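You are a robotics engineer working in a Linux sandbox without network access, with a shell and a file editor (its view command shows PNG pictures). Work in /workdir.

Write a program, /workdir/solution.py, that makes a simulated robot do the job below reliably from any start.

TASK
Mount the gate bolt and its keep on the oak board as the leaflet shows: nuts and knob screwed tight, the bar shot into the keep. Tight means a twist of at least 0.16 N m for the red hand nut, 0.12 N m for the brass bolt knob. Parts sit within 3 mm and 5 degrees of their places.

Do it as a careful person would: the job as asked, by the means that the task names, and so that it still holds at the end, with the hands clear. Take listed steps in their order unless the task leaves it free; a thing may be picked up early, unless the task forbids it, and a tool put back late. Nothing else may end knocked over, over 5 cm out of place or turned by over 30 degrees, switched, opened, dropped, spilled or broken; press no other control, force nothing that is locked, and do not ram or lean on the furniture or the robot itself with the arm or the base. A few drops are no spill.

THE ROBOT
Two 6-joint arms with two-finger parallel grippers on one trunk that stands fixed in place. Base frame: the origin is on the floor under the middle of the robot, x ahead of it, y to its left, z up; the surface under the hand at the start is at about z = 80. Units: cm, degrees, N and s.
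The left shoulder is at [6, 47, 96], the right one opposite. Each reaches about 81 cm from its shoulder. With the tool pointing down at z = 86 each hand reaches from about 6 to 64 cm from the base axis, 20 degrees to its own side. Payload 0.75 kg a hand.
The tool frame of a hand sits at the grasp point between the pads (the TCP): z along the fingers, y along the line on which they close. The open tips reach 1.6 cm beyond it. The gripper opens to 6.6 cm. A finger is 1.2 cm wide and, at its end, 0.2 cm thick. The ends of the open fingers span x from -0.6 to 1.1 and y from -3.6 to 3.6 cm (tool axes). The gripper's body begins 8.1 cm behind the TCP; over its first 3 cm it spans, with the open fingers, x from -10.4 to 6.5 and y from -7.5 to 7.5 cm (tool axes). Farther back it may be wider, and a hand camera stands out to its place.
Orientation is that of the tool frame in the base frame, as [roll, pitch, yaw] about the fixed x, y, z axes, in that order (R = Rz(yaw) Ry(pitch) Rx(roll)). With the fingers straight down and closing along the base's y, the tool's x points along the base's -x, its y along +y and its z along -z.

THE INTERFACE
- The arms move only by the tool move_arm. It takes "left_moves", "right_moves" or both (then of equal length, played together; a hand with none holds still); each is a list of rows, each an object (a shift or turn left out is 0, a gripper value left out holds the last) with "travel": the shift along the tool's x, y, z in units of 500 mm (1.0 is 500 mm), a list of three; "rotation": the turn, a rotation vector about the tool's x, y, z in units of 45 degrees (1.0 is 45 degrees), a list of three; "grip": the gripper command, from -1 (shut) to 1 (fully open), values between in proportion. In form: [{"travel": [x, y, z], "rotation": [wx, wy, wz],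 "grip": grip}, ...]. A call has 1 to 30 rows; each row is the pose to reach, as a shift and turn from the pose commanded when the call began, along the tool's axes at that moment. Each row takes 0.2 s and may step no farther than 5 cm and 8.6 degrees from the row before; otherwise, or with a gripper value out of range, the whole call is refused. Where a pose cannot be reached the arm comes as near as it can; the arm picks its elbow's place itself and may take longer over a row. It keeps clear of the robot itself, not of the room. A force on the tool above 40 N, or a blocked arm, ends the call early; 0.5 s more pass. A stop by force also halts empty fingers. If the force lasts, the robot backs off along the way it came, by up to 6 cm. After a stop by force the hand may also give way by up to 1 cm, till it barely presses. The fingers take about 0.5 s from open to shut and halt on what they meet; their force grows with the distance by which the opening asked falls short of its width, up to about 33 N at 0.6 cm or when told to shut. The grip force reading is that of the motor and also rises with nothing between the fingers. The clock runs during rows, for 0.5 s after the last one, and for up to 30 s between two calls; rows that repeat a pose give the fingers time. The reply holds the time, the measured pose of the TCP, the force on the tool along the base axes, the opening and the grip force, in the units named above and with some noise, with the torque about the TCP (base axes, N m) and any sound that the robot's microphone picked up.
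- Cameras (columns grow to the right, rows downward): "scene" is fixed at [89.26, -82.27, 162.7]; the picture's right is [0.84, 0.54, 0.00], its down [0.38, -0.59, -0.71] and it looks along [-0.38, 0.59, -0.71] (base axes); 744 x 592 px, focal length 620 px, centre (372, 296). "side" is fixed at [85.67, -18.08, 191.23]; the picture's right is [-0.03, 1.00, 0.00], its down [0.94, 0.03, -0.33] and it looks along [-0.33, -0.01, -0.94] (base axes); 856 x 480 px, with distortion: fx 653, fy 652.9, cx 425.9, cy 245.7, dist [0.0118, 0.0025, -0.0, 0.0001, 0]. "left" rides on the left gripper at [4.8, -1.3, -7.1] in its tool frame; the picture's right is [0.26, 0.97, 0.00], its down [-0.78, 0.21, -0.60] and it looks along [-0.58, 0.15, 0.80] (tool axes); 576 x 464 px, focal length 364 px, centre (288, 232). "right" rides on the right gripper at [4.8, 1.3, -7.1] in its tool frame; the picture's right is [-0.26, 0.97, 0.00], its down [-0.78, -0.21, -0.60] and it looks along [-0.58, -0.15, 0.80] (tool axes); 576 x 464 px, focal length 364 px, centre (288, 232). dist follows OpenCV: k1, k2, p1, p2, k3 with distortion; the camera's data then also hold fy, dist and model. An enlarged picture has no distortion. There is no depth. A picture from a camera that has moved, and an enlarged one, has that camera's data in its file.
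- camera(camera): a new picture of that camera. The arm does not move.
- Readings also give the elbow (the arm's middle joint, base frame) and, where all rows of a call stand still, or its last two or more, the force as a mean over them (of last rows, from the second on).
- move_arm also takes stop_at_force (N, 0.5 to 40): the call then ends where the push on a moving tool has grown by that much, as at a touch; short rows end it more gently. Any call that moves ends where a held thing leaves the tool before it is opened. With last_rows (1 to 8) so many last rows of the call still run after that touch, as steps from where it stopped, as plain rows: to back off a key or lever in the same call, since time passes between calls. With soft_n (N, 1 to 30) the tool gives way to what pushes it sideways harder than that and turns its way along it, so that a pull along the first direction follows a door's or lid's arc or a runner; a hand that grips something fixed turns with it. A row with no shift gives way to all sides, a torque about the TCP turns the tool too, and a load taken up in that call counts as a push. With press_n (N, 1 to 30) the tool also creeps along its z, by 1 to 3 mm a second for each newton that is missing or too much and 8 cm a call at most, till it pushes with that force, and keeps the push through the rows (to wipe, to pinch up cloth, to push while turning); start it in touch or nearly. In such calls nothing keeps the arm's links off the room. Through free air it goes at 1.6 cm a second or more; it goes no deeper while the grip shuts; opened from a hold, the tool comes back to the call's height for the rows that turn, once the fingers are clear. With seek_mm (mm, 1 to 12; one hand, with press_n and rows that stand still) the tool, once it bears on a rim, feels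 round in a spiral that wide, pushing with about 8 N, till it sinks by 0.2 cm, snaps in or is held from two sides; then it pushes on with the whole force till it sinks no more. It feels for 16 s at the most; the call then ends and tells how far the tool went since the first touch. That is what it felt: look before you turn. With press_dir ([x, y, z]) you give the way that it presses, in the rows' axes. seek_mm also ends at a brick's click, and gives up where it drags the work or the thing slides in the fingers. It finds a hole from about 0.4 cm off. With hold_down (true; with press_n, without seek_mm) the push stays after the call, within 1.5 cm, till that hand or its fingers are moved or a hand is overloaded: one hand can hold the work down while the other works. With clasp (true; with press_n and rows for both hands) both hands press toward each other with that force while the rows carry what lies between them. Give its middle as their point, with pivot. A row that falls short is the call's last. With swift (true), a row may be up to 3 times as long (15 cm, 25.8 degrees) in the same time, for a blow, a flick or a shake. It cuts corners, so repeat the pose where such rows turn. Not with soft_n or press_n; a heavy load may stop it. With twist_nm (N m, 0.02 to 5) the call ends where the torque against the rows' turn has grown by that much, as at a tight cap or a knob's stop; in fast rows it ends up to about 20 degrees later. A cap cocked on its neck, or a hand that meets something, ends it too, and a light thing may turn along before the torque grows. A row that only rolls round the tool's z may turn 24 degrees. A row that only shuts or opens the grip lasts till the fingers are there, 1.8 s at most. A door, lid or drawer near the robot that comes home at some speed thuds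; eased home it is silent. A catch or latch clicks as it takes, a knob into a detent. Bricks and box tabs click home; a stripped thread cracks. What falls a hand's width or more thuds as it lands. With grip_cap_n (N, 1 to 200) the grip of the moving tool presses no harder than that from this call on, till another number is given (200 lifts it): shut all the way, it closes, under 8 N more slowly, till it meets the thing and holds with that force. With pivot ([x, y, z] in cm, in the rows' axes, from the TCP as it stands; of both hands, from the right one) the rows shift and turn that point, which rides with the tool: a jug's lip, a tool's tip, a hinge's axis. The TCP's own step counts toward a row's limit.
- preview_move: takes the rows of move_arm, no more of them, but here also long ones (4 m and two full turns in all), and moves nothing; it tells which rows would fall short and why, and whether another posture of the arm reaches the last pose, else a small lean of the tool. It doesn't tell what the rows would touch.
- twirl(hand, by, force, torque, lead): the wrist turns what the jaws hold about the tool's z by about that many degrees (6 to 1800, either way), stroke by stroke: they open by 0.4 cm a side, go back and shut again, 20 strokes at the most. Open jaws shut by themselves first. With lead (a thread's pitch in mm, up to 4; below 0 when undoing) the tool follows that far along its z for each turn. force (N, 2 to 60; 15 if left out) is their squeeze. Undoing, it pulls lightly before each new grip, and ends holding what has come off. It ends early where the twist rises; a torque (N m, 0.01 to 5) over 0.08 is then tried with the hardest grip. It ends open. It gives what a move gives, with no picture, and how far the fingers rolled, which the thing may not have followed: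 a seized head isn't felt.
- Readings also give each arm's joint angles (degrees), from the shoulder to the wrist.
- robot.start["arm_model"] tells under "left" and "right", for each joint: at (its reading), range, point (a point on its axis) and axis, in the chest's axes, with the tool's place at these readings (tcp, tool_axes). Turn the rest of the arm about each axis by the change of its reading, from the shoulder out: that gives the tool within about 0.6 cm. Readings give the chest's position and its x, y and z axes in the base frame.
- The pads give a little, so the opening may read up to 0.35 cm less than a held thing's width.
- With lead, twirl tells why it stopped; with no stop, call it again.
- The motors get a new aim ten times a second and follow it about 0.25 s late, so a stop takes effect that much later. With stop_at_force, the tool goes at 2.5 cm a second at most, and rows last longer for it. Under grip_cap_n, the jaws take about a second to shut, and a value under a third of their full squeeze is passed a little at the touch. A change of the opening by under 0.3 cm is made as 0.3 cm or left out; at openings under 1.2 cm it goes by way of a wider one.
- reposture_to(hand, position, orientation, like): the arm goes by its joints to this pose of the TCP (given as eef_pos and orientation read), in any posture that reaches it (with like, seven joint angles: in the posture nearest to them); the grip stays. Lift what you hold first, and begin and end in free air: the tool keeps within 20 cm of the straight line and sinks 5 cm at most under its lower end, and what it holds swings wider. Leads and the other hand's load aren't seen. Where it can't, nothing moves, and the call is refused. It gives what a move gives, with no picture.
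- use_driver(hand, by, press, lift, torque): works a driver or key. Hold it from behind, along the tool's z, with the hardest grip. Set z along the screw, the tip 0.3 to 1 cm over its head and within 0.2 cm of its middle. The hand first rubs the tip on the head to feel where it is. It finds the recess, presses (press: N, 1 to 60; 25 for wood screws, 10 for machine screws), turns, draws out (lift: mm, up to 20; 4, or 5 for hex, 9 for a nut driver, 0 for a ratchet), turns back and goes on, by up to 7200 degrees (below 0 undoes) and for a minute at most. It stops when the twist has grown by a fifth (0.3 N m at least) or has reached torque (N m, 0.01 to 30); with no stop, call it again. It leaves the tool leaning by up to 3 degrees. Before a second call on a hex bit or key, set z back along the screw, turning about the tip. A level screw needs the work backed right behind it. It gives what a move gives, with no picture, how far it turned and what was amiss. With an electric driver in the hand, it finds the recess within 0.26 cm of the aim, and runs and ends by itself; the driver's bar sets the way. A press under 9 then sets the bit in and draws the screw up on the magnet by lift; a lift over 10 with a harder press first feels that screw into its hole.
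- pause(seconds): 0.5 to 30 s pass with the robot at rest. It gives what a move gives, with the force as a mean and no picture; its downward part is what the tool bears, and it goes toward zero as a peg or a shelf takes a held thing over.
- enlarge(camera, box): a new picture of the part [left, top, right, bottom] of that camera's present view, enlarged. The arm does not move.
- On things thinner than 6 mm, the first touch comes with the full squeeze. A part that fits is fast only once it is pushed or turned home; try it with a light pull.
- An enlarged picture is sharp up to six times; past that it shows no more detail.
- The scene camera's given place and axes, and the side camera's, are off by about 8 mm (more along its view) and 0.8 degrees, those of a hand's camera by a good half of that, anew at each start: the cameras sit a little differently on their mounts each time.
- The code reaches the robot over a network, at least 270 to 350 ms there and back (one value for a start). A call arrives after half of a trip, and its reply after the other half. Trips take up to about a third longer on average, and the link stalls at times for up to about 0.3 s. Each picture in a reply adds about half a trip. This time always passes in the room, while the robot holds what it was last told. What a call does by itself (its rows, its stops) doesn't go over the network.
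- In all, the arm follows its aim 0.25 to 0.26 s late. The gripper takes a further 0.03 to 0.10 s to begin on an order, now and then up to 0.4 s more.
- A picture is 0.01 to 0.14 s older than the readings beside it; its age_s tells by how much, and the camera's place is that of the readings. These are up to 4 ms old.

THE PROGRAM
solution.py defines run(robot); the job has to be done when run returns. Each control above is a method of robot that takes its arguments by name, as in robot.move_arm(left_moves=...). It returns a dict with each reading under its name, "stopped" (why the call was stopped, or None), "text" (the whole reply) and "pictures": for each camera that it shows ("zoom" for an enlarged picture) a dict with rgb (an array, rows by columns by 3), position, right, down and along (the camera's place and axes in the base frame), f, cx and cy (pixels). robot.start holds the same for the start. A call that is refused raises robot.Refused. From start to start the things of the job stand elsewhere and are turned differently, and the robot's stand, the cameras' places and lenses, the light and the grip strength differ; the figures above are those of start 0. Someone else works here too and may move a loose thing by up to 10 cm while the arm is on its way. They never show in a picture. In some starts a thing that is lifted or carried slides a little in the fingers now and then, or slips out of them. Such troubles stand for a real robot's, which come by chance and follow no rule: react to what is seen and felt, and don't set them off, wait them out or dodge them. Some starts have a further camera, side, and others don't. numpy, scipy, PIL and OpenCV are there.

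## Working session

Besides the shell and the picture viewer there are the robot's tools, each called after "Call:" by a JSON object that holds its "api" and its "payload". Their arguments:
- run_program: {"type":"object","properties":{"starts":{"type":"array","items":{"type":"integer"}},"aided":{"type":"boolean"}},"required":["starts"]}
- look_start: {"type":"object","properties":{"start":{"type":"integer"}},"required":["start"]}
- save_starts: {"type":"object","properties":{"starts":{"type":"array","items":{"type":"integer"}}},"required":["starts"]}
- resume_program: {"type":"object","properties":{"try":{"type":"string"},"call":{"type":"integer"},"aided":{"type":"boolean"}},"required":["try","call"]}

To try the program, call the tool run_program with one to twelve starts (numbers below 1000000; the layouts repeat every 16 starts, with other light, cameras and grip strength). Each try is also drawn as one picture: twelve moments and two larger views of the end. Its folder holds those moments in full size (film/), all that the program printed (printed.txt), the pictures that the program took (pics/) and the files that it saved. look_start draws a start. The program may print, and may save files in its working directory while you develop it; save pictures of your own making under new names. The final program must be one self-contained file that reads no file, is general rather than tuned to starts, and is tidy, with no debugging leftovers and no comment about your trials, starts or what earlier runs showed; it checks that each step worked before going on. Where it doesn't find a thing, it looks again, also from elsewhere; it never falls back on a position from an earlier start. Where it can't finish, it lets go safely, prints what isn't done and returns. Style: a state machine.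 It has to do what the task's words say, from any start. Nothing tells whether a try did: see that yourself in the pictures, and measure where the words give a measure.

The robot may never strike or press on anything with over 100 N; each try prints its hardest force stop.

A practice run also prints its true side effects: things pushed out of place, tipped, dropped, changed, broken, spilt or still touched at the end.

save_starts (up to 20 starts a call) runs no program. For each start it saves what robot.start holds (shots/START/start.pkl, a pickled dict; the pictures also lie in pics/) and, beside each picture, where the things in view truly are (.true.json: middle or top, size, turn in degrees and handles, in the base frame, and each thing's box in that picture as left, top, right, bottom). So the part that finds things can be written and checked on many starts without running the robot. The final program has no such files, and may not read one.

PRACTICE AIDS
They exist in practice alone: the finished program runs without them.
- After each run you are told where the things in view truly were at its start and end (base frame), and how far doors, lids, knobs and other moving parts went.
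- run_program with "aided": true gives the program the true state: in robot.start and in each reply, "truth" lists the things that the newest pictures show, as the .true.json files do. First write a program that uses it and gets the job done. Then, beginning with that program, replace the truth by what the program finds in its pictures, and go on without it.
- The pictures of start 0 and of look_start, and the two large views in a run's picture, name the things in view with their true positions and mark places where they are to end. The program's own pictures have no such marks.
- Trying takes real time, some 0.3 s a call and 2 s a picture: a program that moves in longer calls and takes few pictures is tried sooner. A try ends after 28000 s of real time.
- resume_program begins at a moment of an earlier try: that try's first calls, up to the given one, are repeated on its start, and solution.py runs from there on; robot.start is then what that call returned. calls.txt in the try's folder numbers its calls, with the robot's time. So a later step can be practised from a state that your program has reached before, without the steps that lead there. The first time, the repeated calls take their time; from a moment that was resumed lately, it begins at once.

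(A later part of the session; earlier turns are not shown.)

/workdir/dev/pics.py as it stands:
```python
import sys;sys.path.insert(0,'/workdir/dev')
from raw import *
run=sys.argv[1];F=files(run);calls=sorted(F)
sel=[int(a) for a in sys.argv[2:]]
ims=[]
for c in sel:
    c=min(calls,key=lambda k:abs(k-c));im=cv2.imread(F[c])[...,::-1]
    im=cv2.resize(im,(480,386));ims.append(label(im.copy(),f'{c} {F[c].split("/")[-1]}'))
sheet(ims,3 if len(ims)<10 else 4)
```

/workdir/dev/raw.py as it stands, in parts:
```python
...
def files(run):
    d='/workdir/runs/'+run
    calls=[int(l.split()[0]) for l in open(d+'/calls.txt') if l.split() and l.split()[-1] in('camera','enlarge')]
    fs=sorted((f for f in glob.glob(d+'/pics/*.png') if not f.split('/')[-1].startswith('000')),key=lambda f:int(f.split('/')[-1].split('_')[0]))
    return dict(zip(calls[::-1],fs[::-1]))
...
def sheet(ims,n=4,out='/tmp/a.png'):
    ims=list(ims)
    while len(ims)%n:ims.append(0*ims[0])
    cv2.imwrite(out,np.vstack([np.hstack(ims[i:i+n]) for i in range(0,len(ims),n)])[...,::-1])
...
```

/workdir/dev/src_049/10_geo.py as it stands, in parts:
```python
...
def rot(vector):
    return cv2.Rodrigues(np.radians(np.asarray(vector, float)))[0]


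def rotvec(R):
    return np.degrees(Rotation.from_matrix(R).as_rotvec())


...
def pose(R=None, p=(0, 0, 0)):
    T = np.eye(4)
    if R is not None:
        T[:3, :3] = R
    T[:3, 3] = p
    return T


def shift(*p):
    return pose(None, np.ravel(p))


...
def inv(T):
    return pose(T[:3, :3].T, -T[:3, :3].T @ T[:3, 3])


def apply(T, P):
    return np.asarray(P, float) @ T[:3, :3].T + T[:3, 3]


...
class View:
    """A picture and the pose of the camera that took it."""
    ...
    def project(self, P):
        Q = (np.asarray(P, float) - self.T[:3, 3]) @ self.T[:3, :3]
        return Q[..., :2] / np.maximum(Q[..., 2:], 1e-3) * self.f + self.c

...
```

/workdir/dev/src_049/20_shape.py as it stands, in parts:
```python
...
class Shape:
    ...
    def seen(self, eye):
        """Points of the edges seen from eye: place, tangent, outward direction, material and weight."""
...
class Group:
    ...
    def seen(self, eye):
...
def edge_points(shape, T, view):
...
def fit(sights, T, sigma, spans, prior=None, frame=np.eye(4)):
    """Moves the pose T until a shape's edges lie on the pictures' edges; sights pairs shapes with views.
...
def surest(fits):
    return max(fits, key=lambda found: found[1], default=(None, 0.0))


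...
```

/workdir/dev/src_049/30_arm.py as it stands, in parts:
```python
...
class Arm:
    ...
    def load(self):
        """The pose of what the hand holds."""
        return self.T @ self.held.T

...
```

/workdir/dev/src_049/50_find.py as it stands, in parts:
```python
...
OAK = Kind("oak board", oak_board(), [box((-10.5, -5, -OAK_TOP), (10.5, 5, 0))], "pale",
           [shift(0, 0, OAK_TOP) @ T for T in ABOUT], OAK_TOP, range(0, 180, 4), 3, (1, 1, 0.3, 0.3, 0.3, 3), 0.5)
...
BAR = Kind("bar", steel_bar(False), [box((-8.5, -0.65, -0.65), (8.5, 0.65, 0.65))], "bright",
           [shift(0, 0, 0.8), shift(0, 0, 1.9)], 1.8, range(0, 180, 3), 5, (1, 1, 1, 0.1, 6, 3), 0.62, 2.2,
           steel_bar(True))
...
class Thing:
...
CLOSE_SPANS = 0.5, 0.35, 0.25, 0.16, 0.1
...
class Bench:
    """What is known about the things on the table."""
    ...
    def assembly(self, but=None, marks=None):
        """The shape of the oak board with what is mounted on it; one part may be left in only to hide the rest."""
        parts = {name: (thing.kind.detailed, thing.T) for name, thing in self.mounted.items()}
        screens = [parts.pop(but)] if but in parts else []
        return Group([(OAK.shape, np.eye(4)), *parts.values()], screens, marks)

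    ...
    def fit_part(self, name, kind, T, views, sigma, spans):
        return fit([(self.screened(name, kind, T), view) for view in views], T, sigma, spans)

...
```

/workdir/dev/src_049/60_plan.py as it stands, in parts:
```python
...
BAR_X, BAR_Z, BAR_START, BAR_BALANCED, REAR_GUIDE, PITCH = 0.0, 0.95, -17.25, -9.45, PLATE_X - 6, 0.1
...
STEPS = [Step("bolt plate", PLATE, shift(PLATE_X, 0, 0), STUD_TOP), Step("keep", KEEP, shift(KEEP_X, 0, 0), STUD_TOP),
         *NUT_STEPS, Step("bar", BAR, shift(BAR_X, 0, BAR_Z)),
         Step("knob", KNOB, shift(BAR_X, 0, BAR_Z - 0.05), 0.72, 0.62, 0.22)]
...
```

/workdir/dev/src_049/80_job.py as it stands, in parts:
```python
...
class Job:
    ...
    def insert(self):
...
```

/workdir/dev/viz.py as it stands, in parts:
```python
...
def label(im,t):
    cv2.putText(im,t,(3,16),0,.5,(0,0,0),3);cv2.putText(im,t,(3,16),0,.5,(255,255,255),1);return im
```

View /tmp/b.png

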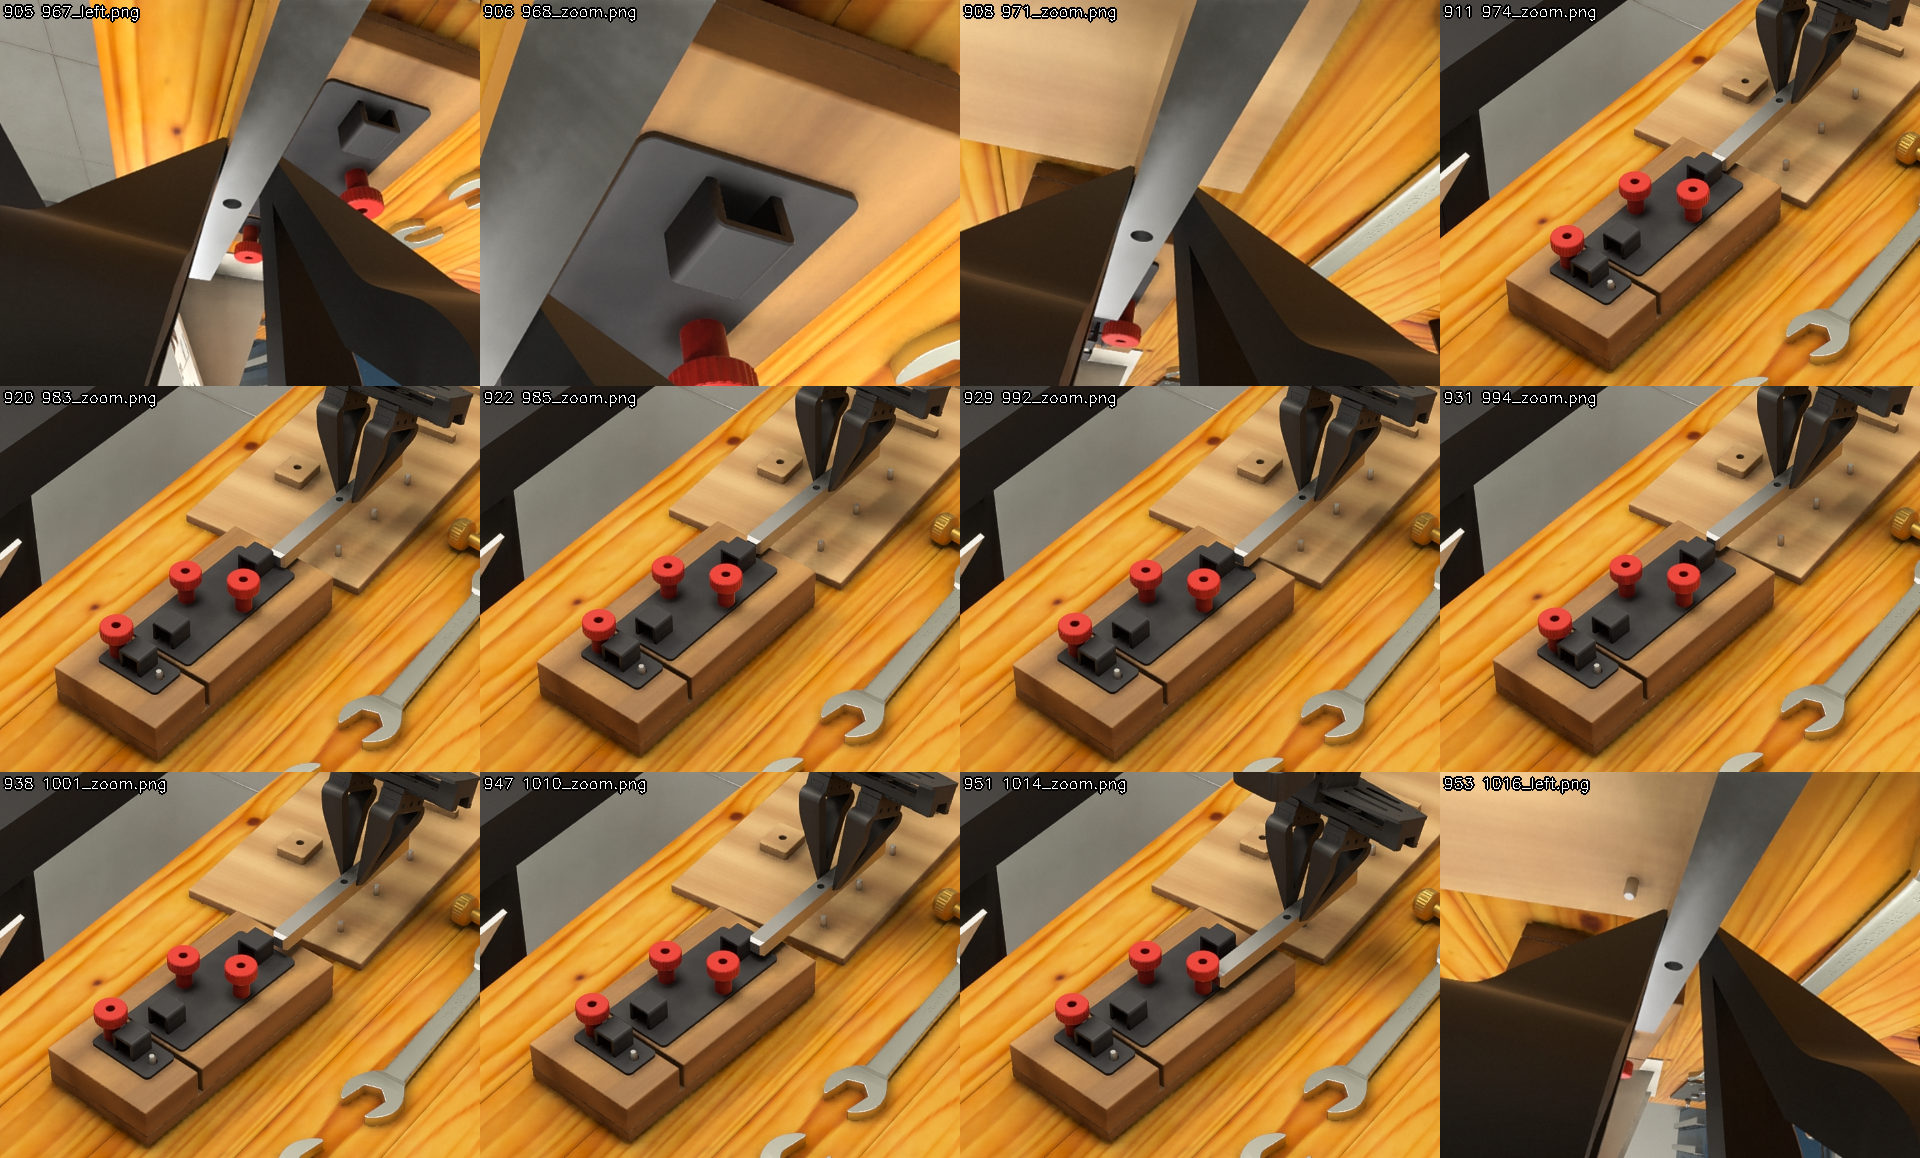

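View /tmp/c.png

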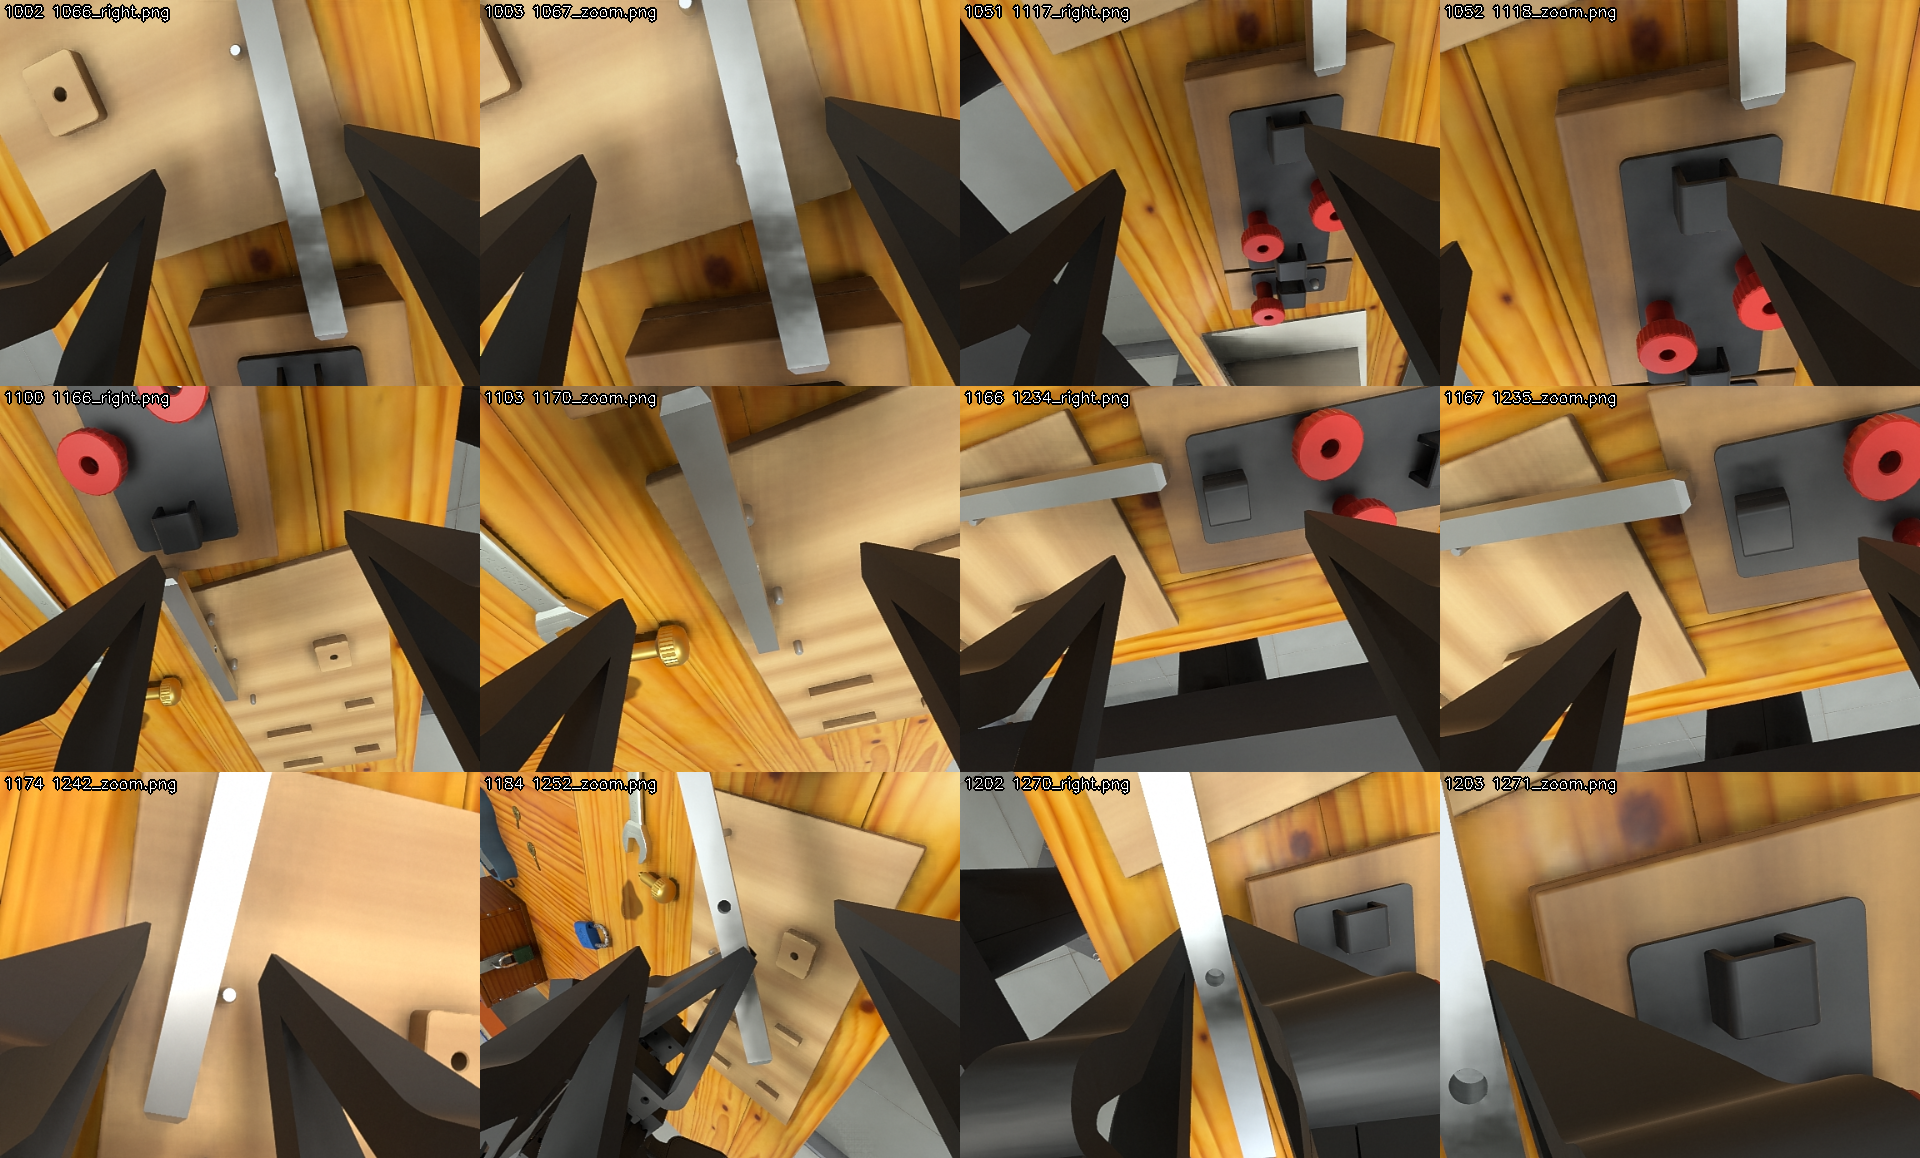

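View /tmp/a.png

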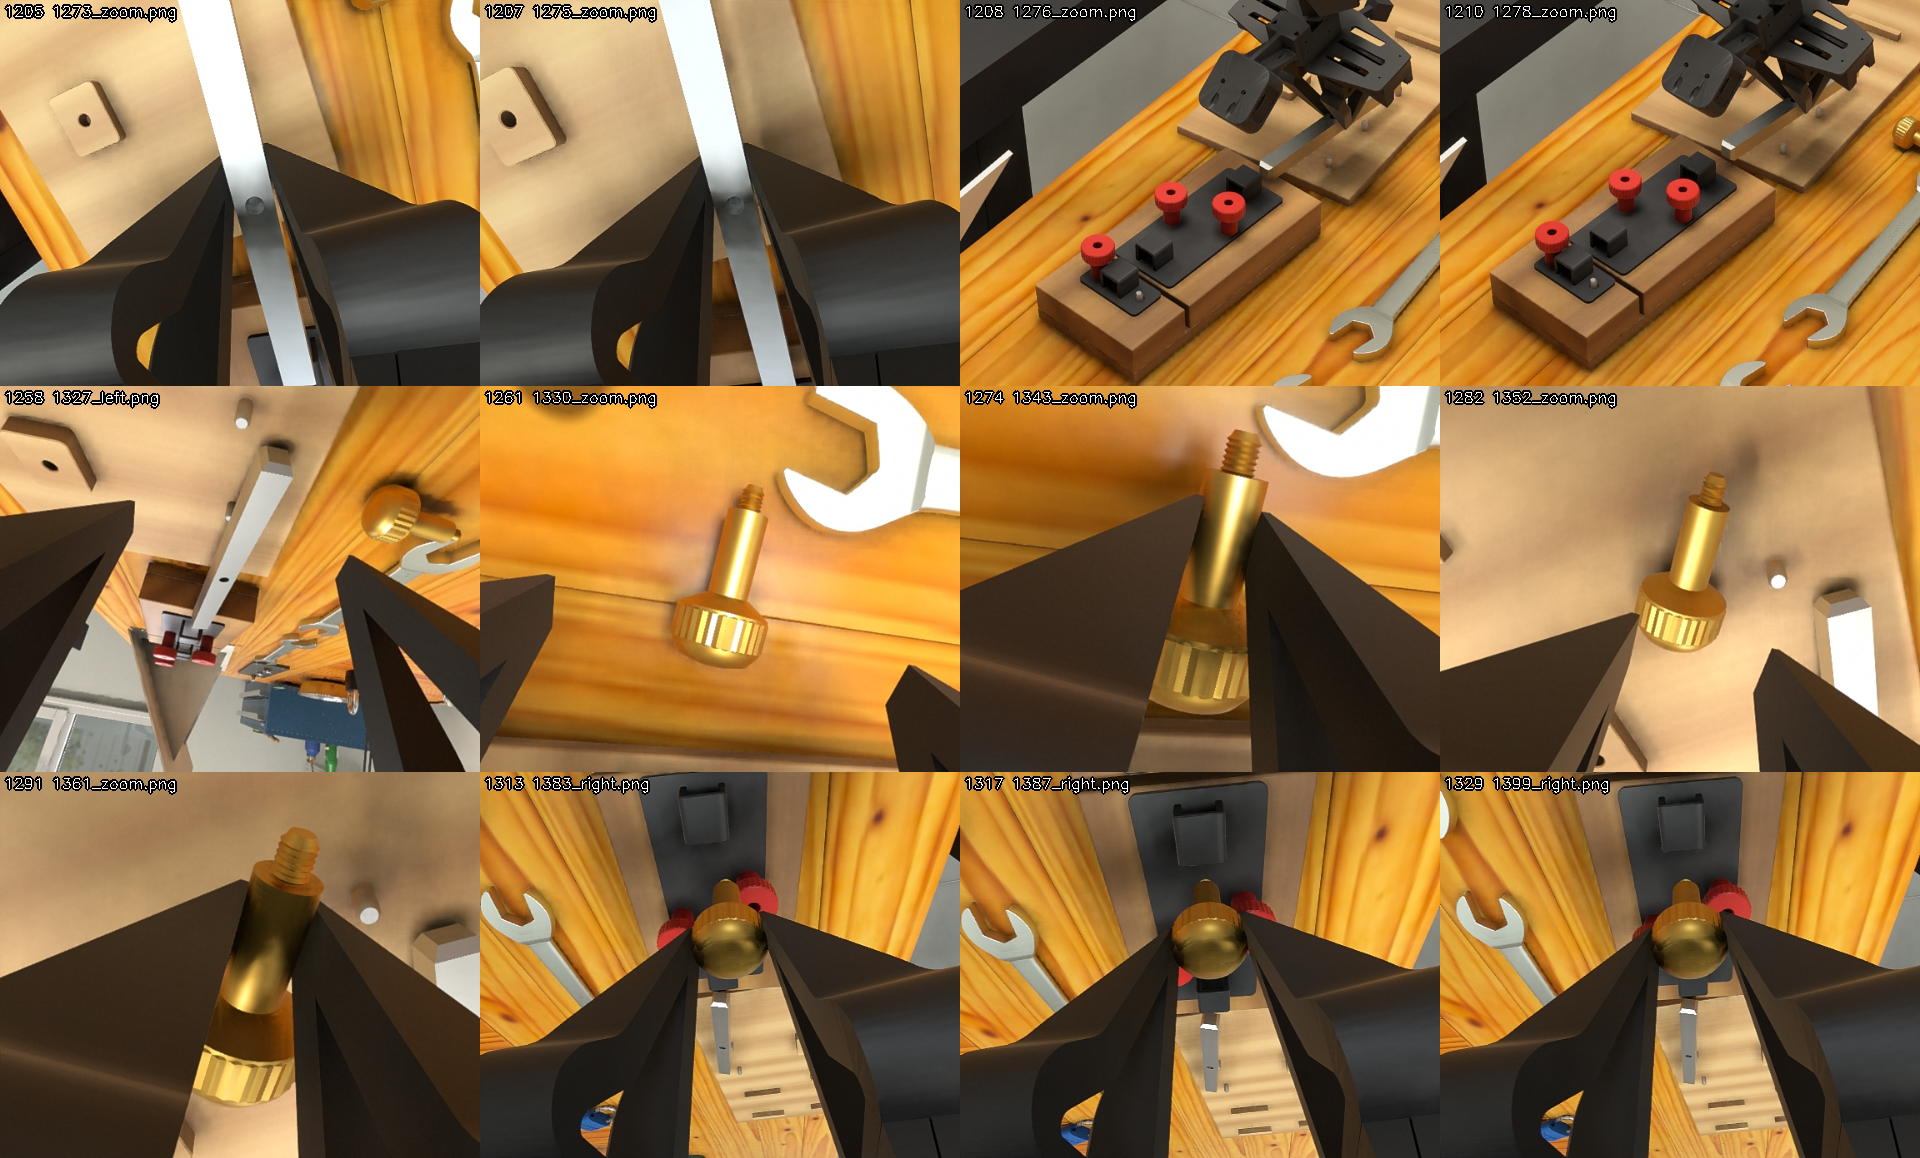

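```bash
cd /workdir; cat dev/src/20_shape.py | sed -n 1,400p | grep -n "def \|class " ; sed -n '/^def edge_points/,/^def surest/p' dev/src/20_shape.py; sed -n '/^def steel_bar/,/^def /p' dev/src/20_shape.py; grep -n "GATES\b.*=\|BAR_START\b.*=\|BAR_HELD\b.*=\|BAR_BALANCED.*=" dev/src/*.py | head
```

```text
11:class Shape:
14:    def __init__(self, step, inner=0.4, graze=0.0):
20:    def edge(self, a, b, n1, n2, kind=ANY, smooth=False, weight=1.0, face=False):
28:    def prism(self, outline, lo, hi, kind, axes=(0, 1, 2), weights=(1.0, 1.0), face=False):
43:    def ring(self, centre, r, n1, n2, kind, weight=1.0, count=None, face=False, smooth=False):
51:    def lathe(self, xy, profile, kind, weight=1.0, foot=1.0):
65:    def solid(self, lo, hi):
68:    def inside(self, P, margin=np.array([0.03])):
77:    def seen(self, eye):
107:class Group:
111:    def __init__(self, members, screens=(), marks=None):
114:    def seen(self, eye):
128:def rounded(a, b, r):
137:def fitting(half, guides, holes):
164:def stud(s, xy, top=STUD_TOP, weight=2.0):
168:def oak_board():
182:def hand_nut():
189:def knob():
196:def steel_bar(hole):
214:def parts_board():
222:def leaflet():
234:def candidates(view, uv, normal, kind, span):
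254:def edge_points(shape, T, view):
270:def fit(sights, T, sigma, spans, prior=None, frame=np.eye(4)):
311:def surest(fits):
319:def finger_corners(side, width, length):
326:def fingers(width):
338:def hand_balls(opening, sign, lengths=(0.45, 1.1, 2, 3.2, 4.5, 6)):
347:def placed(T, balls):
351:def apart(a, b):
def edge_points(shape, T, view):
    P, D, out, kind, weight = shape.seen(apply(inv(T), view.T[:3, 3]))
    W = apply(T, P)
    uv = view.project(W)
    tangent = view.project(W + 0.01 * D @ T[:3, :3].T) - uv
    normal = unit(tangent[:, ::-1] * [1, -1] + 1e-9)
    normal *= np.where((normal * (view.project(W + 0.01 * out @ T[:3, :3].T) - uv)).sum(1) < 0, -1, 1)[:, None]
    depth = view.depth(W)
    weight = weight * np.clip(np.linalg.norm(tangent, axis=1) * depth / view.f / 0.007, 0, 1)
    ok = view.shows(W)
    return P[ok], uv[ok], normal[ok], kind[ok], weight[ok], depth[ok]


NUDGES = [nudged(np.eye(4), 1e-3 * e) for e in np.eye(6)]


def fit(sights, T, sigma, spans, prior=None, frame=np.eye(4)):
    """Moves the pose T until a shape's edges lie on the pictures' edges; sights pairs shapes with views.

    sigma (cm and degrees, at and along a frame in the shape) is how far it may stray from the prior pose,
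    and spans are how far the edges are sought in each round. Returns the pose and the share of edges found.
    """
    prior = T if prior is None else prior
    R, p = frame[:3, :3], frame[:3, 3]
    A = np.block([[R.T, np.radians(np.cross(p, R.T))], [np.zeros((3, 3)), R.T]]) / np.asarray(sigma)[:, None]
    stiff, share = A.T @ A, 0.0
    for span in spans:
        parts = []
        for shape, view in sights:
            P, uv, normal, kind, weight, depth = edge_points(shape, T, view)
            if len(P) < 6:
                continue
            scale = view.f / np.median(depth)
            pixels = max(2.5, span * scale)
            offset, strength = candidates(view, uv, normal, kind, pixels)
            J = np.stack([((view.project(apply(T @ step, P)) - uv) * normal).sum(1) * 1e3 for step in NUDGES], 1)
            noise = np.full(len(P), np.hypot(0.4, 0.012 * scale))
            parts.append((J, offset, strength, weight, np.full(len(P), pixels), noise))
        if not parts:
            return T, 0.0
        J, offset, strength, weight, pixels, noise = (np.concatenate(a) for a in zip(*parts))
        away = inv(T) @ prior
        x0, x = np.r_[away[:3, 3], rotvec(away[:3, :3])], np.zeros(6)
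        for width in (0.7, 0.5, 0.4, 0.3, 0.22, 0.16, 0.16):
            tolerance = np.maximum(width * pixels, 1.3 * noise)
            miss = offset - (J @ x)[:, None]
            like = strength * np.exp(-0.5 * (miss / tolerance[:, None]) ** 2)
            total = like.sum(1) + 1e-9
            w = weight * total / (total + 0.15) / np.maximum(tolerance, noise) ** 2
            H = J.T @ (J * w[:, None]) + stiff
            x = x + np.linalg.solve(H, J.T @ (w * (like * miss).sum(1) / total) + stiff @ (x0 - x))
        T = nudged(T, x)
        near = strength * np.exp(-0.5 * ((offset - (J @ x)[:, None]) / (2.5 * noise[:, None])) ** 2)
        share = near.max(1) @ weight / weight.sum()
    return T, share


def surest(fits):
def steel_bar(hole):
    s = Shape(0.3)
    h = 0.65
    for k in range(4):
        R = rot([90 * k, 0, 0])
        up, side = R @ [0, 0, 1.0], R @ [0, 1.0, 0]
        s.edge(R @ [-8, h, h], R @ [8, h, h], up, side, ANY)
        for e in (-1, 1):
            slope = unit(up * 0.5 + [0.24 * e, 0, 0])
            s.edge(R @ [8 * e, -h, h], R @ [8 * e, h, h], up, slope, ANY, weight=1.5)
            s.edge(R @ [8.5 * e, -0.41, 0.41], R @ [8.5 * e, 0.41, 0.41], slope, (e, 0, 0), ANY, weight=3)
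    if hole:
        s.ring(h * Z, 0.32, (0, 1), (-1, 0), ANY, 4.0, count=16)
    s.solid([-8, -h, -h], [8, h, h])
    s.solid([-8.5, -0.41, -0.41], [8.5, 0.41, 0.41])
    return s


def parts_board():
dev/src/60_plan.py:125:BAR_X, BAR_Z, BAR_START, BAR_BALANCED, REAR_GUIDE, PITCH = 0.0, 0.95, -17.25, -9.45, PLATE_X - 6, 0.1
dev/src/60_plan.py:126:GATES = np.array([REAR_GUIDE, PLATE_X + 4, KEEP_X - 1]) - 8.5  # where the bar's middle is as its nose meets a guide
dev/src/60_plan.py:127:BAR_HELD = GATES[0] + 2.1  # from here on the rear guide holds the bar by itself
```

```bash
cd /workdir; python - <<'E'
import sys;sys.path.insert(0,'dev')
from raw import *
F=files('049_start116')
cs=sorted(F)
s=''
for c in cs:
    if c>cs[-1]-620:
        n=F[c].split('/')[-1].split('_')[1][0]
        s+=f'{c}{n} '
print(s[:1500])
E
```

```text
397r 398z 406r 407z 417r 418z 427z 430z 437z 439z 446z 449z 454z 456r 457z 460z 461r 462z 468z 470r 471z 473r 474z 478r 479z 487r 488z 496r 497z 505r 506z 514r 515z 523r 524z 532r 533z 541r 542z 550r 551z 561r 562z 574z 577z 583z 586z 588z 591z 601z 603r 604z 606z 608z 609z 611z 617z 619z 625z 627z 629z 631z 633z 638r 639z 645z 647z 653z 655z 658r 659z 662r 663z 674r 675z 678r 679z 686r 687z 690z 693z 711r 713r 715r 717r 719r 721r 723r 725r 727r 731l 733l 735l 737l 739l 741l 743l 745l 747l 750z 757r 759r 761r 763r 765r 767r 769r 771r 773r 776l 778l 780l 782l 784l 786l 788l 790l 792l 795z 802r 804r 806r 808r 810r 812r 814r 816r 818r 821l 823l 825l 827l 829l 831l 833l 835l 837l 844r 846r 848r 850r 852r 854r 856r 858r 860r 863l 865l 867l 869l 871l 873l 875l 877l 879l 882z 889r 891r 893r 895r 897r 899r 901r 903r 905r 908l 910l 912l 914l 916l 918l 920l 922l 924l 931r 933r 935r 937r 939r 941r 943r 945r 947r 950l 952l 954l 956l 958l 960l 962l 964l 966l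 969z 976r 978r 980r 982r 984r 986r 988r 990r 992r 995l 997l 999l 1001l 1003l 1005l 1007l 1009l 1011l 
```

```bash
cd /workdir; python dev/pics.py 049_start116 686 690 693 711 715 717 719 750 795 882 969 761; cp /tmp/a.png /tmp/b.png; cat > /tmp/w118.py <<'E'
import sys;sys.path.insert(0,'/workdir/dev')
from raw import *
run='049_start118';F=files(run)
def V(c):
    f=F[c];p=json.load(open(f[:-4]+'.json'));p['rgb']=cv2.imread(f)[...,::-1].copy();return View(p)
b=Bench()
for s in STEPS[:5]: b.mounted[s.name]=Thing(s.kind,s.place)
v=V(911)
print(v.T[:3,3],v.f,v.size)
# rough oak pose from the centre ray
best=[]
c=v.T[:3,3]+v.T[:3,2]*((83.6-v.T[2,3])/v.T[2,2]);print(c)
for dx in np.arange(-6,6.1,1.5):
  for dy in np.arange(-12,3,1.5):
    for yaw in (-100,-90,-80,-70):
        T=pose(rot(yaw*Z),(c[0]+dx,c[1]+dy,83.6))
        b.oak=Thing(OAK,T)
        best.append(fit([(b.assembly('bar'),v)],T,(1,1,.01,.01,.01,4),(1.2,.8,.5,.3)))
T,sh=surest(best);print(T,sh)
np.save('/tmp/oak118.npy',T)
E
timeout 500 python /tmp/w118.py
```

```text
[100.56 -82.1  163.25] 2428.6 [744 592]
[ 51.16 -15.21  83.6 ]
[[ -0.03   1.    -0.    45.09]
 [ -1.    -0.03   0.   -13.39]
 [  0.     0.     1.    83.59]
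 [  0.     0.     0.     1.  ]] 0.6778325635575949
```

View /tmp/b.png

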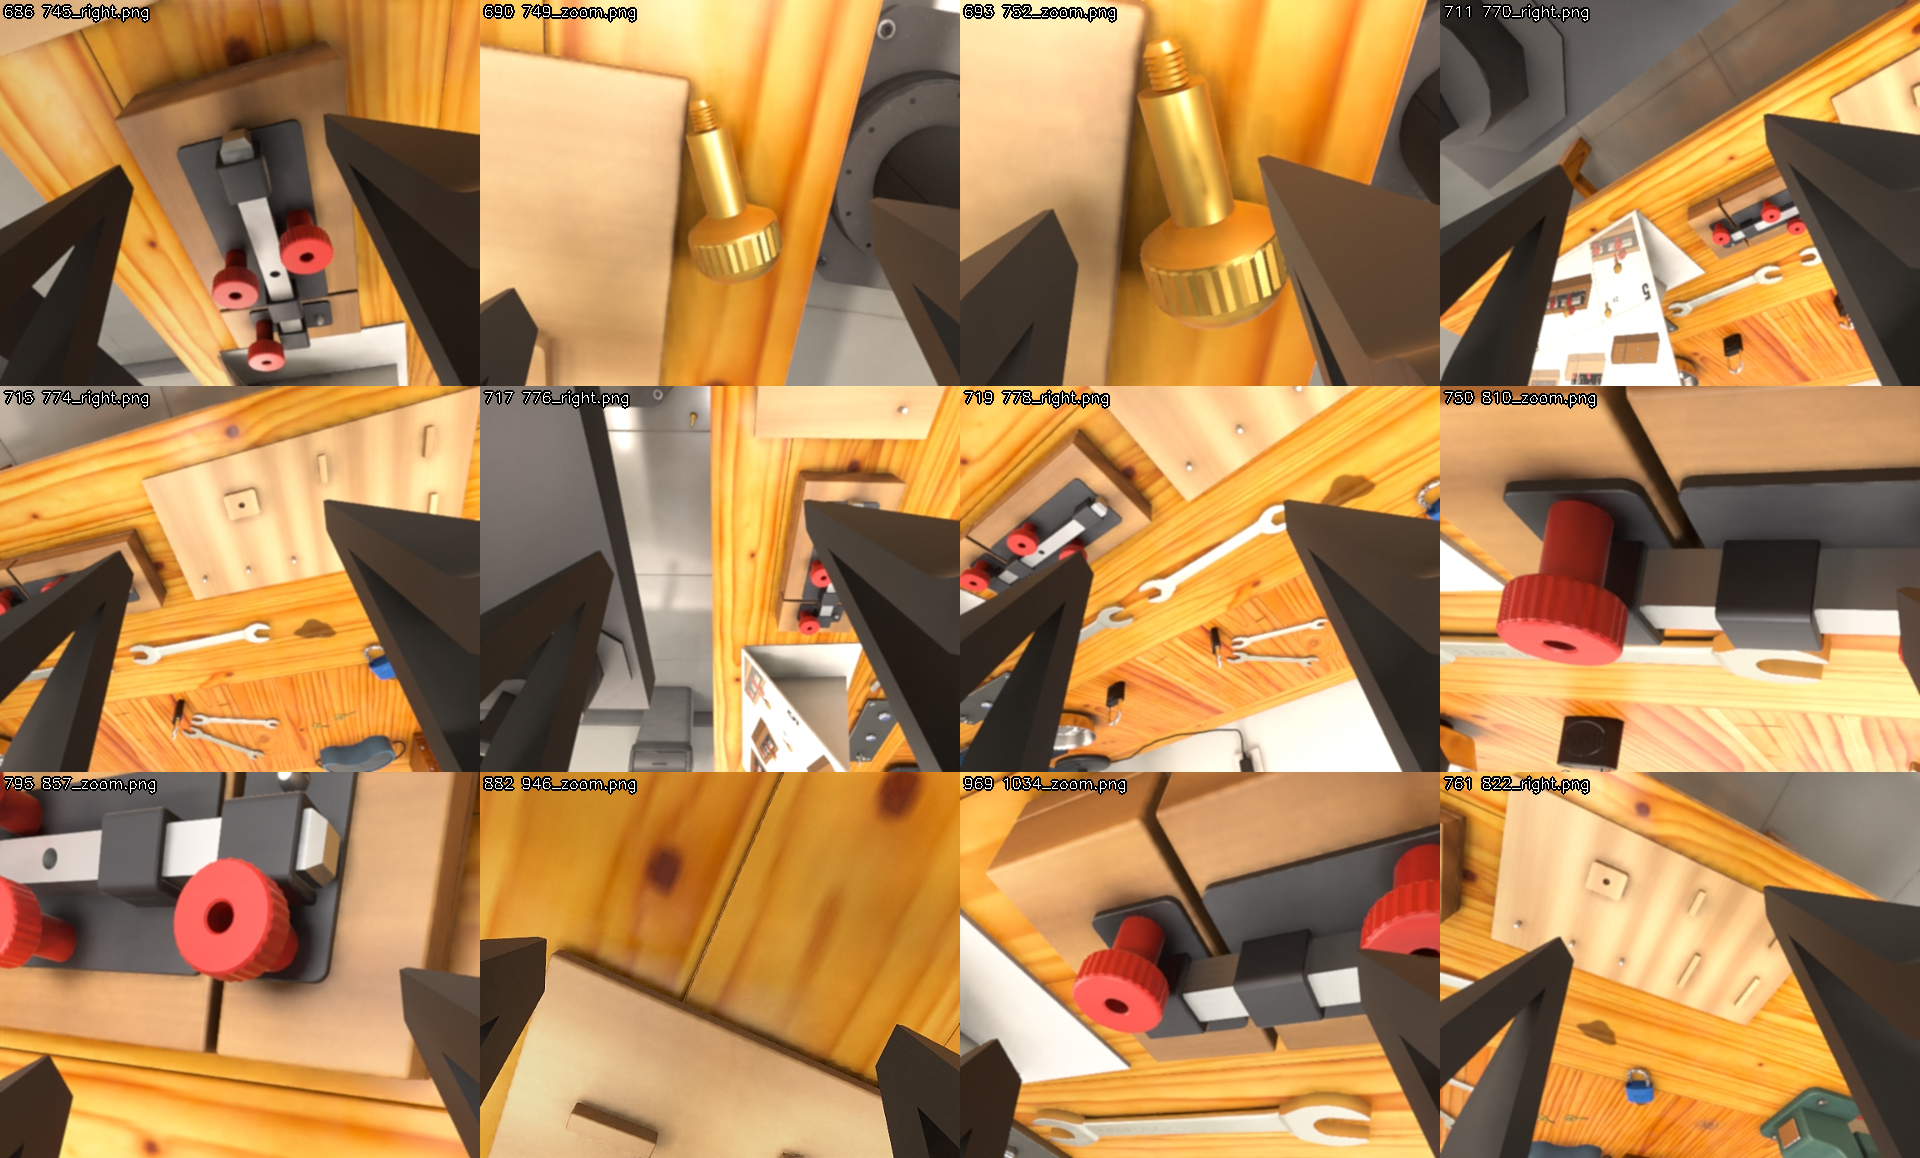

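```bash
cd /workdir; cat > /tmp/w118.py <<'E'
import sys;sys.path.insert(0,'/workdir/dev')
from raw import *
run='049_start118';F=files(run)
def V(c):
    f=F[c];p=json.load(open(f[:-4]+'.json'));p['rgb']=cv2.imread(f)[...,::-1].copy();return View(p)
b=Bench()
for s in STEPS[:5]: b.mounted[s.name]=Thing(s.kind,s.place)
T=np.load('/tmp/oak118.npy')
ims=[]
for c in (911,913,920,922,929,931):
    v=V(c);b.oak=Thing(OAK,T)
    T,sh=surest(fit([(b.assembly('bar'),v)],T@shift(x,y,0),(1,1,.01,.01,.01,2),(1.2,.8,.5,.35,.25,.16)) for x in (0,1.2) for y in (0,-1,1))
    b.oak.T=T
    res=[]
    for x in (-18,-17.3,-16.6,-15.9,-15.2):
      for y in np.arange(-1.6,2.1,.4):
        A,s=b.fit_part('bar',BAR,T@shift(x,y,BAR_Z),[v],(.4,.3,.01,.01,.01,2),CLOSE_SPANS[1:])
        res.append((s,inv(T)@A))
    res.sort(key=lambda r:-r[0]);seen=[]
    for s,A in res:
        n=apply(A,8.5*X)
        if all(abs(n[1]-m)>.3 for m in seen):
            seen.append(n[1]);print(c,'oak',T[:2,3],round(sh,2),'share %.2f'%s,'nose',n,'yaw %.1f'%rotvec(A[:3,:3])[2])
        if len(seen)>2:break
    im=v.rgb.copy()
    u=v.project(apply(T,[-11,0,1]));x0,y0=int(u[0]-110),int(u[1]-100)
    crop=cv2.resize(im[y0:y0+170,x0:x0+210],None,fx=3,fy=3,interpolation=cv2.INTER_CUBIC)
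    for sh_,TT,col in ((BAR.shape,T@res[0][1],(0,255,0)),(b.assembly('bar'),T,(0,255,255))):
        for p in edge_points(sh_,TT,v)[1]:
            cv2.circle(crop,(int((p[0]-x0+.5)*3),int((p[1]-y0+.5)*3)),1,col,-1)
    ims.append(label(crop,str(c)))
sheet(ims,3)
E
timeout 500 python /tmp/w118.py
```

```text
911 oak [ 45.08 -13.39] 0.68 share 0.58 nose [-8.81  0.09  0.95] yaw 2.4
911 oak [ 45.08 -13.39] 0.68 share 0.30 nose [-6.62 -0.78  0.95] yaw 1.8
911 oak [ 45.08 -13.39] 0.68 share 0.28 nose [-8.27  2.28  0.95] yaw 2.3
913 oak [ 45.07 -13.38] 0.69 share 0.60 nose [-8.64  0.01  0.95] yaw 0.4
913 oak [ 45.07 -13.38] 0.69 share 0.30 nose [-6.57 -0.98  0.95] yaw -0.1
913 oak [ 45.07 -13.38] 0.69 share 0.26 nose [-8.3   2.24  0.95] yaw 0.6
920 oak [ 45.19 -13.78] 0.68 share 0.61 nose [-8.28  1.02  0.95] yaw 1.1
920 oak [ 45.19 -13.78] 0.68 share 0.31 nose [-6.51  0.13  0.95] yaw 1.2
920 oak [ 45.19 -13.78] 0.68 share 0.27 nose [-8.28  2.31  0.95] yaw 1.1
922 oak [ 45.18 -13.78] 0.68 share 0.63 nose [-8.68 -0.02  0.95] yaw 0.0
922 oak [ 45.18 -13.78] 0.68 share 0.30 nose [-6.56 -1.    0.95] yaw -0.1
922 oak [ 45.18 -13.78] 0.68 share 0.27 nose [-8.29  2.21  0.95] yaw -0.0
929 oak [ 45.33 -14.29] 0.69 share 0.63 nose [-8.49  1.    0.95] yaw 2.4
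929 oak [ 45.33 -14.29] 0.69 share 0.31 nose [-6.46  0.17  0.95] yaw 2.5
929 oak [ 45.33 -14.29] 0.69 share 0.25 nose [-6.66 -1.11  0.95] yaw 2.8
931 oak [ 45.32 -14.29] 0.69 share 0.66 nose [-9.01 -0.3   0.95] yaw -0.0
931 oak [ 45.32 -14.29] 0.69 share 0.31 nose [-8.3   1.98  0.95] yaw 0.0
931 oak [ 45.32 -14.29] 0.69 share 0.29 nose [-9.32 -1.33  0.95] yaw -0.6
```

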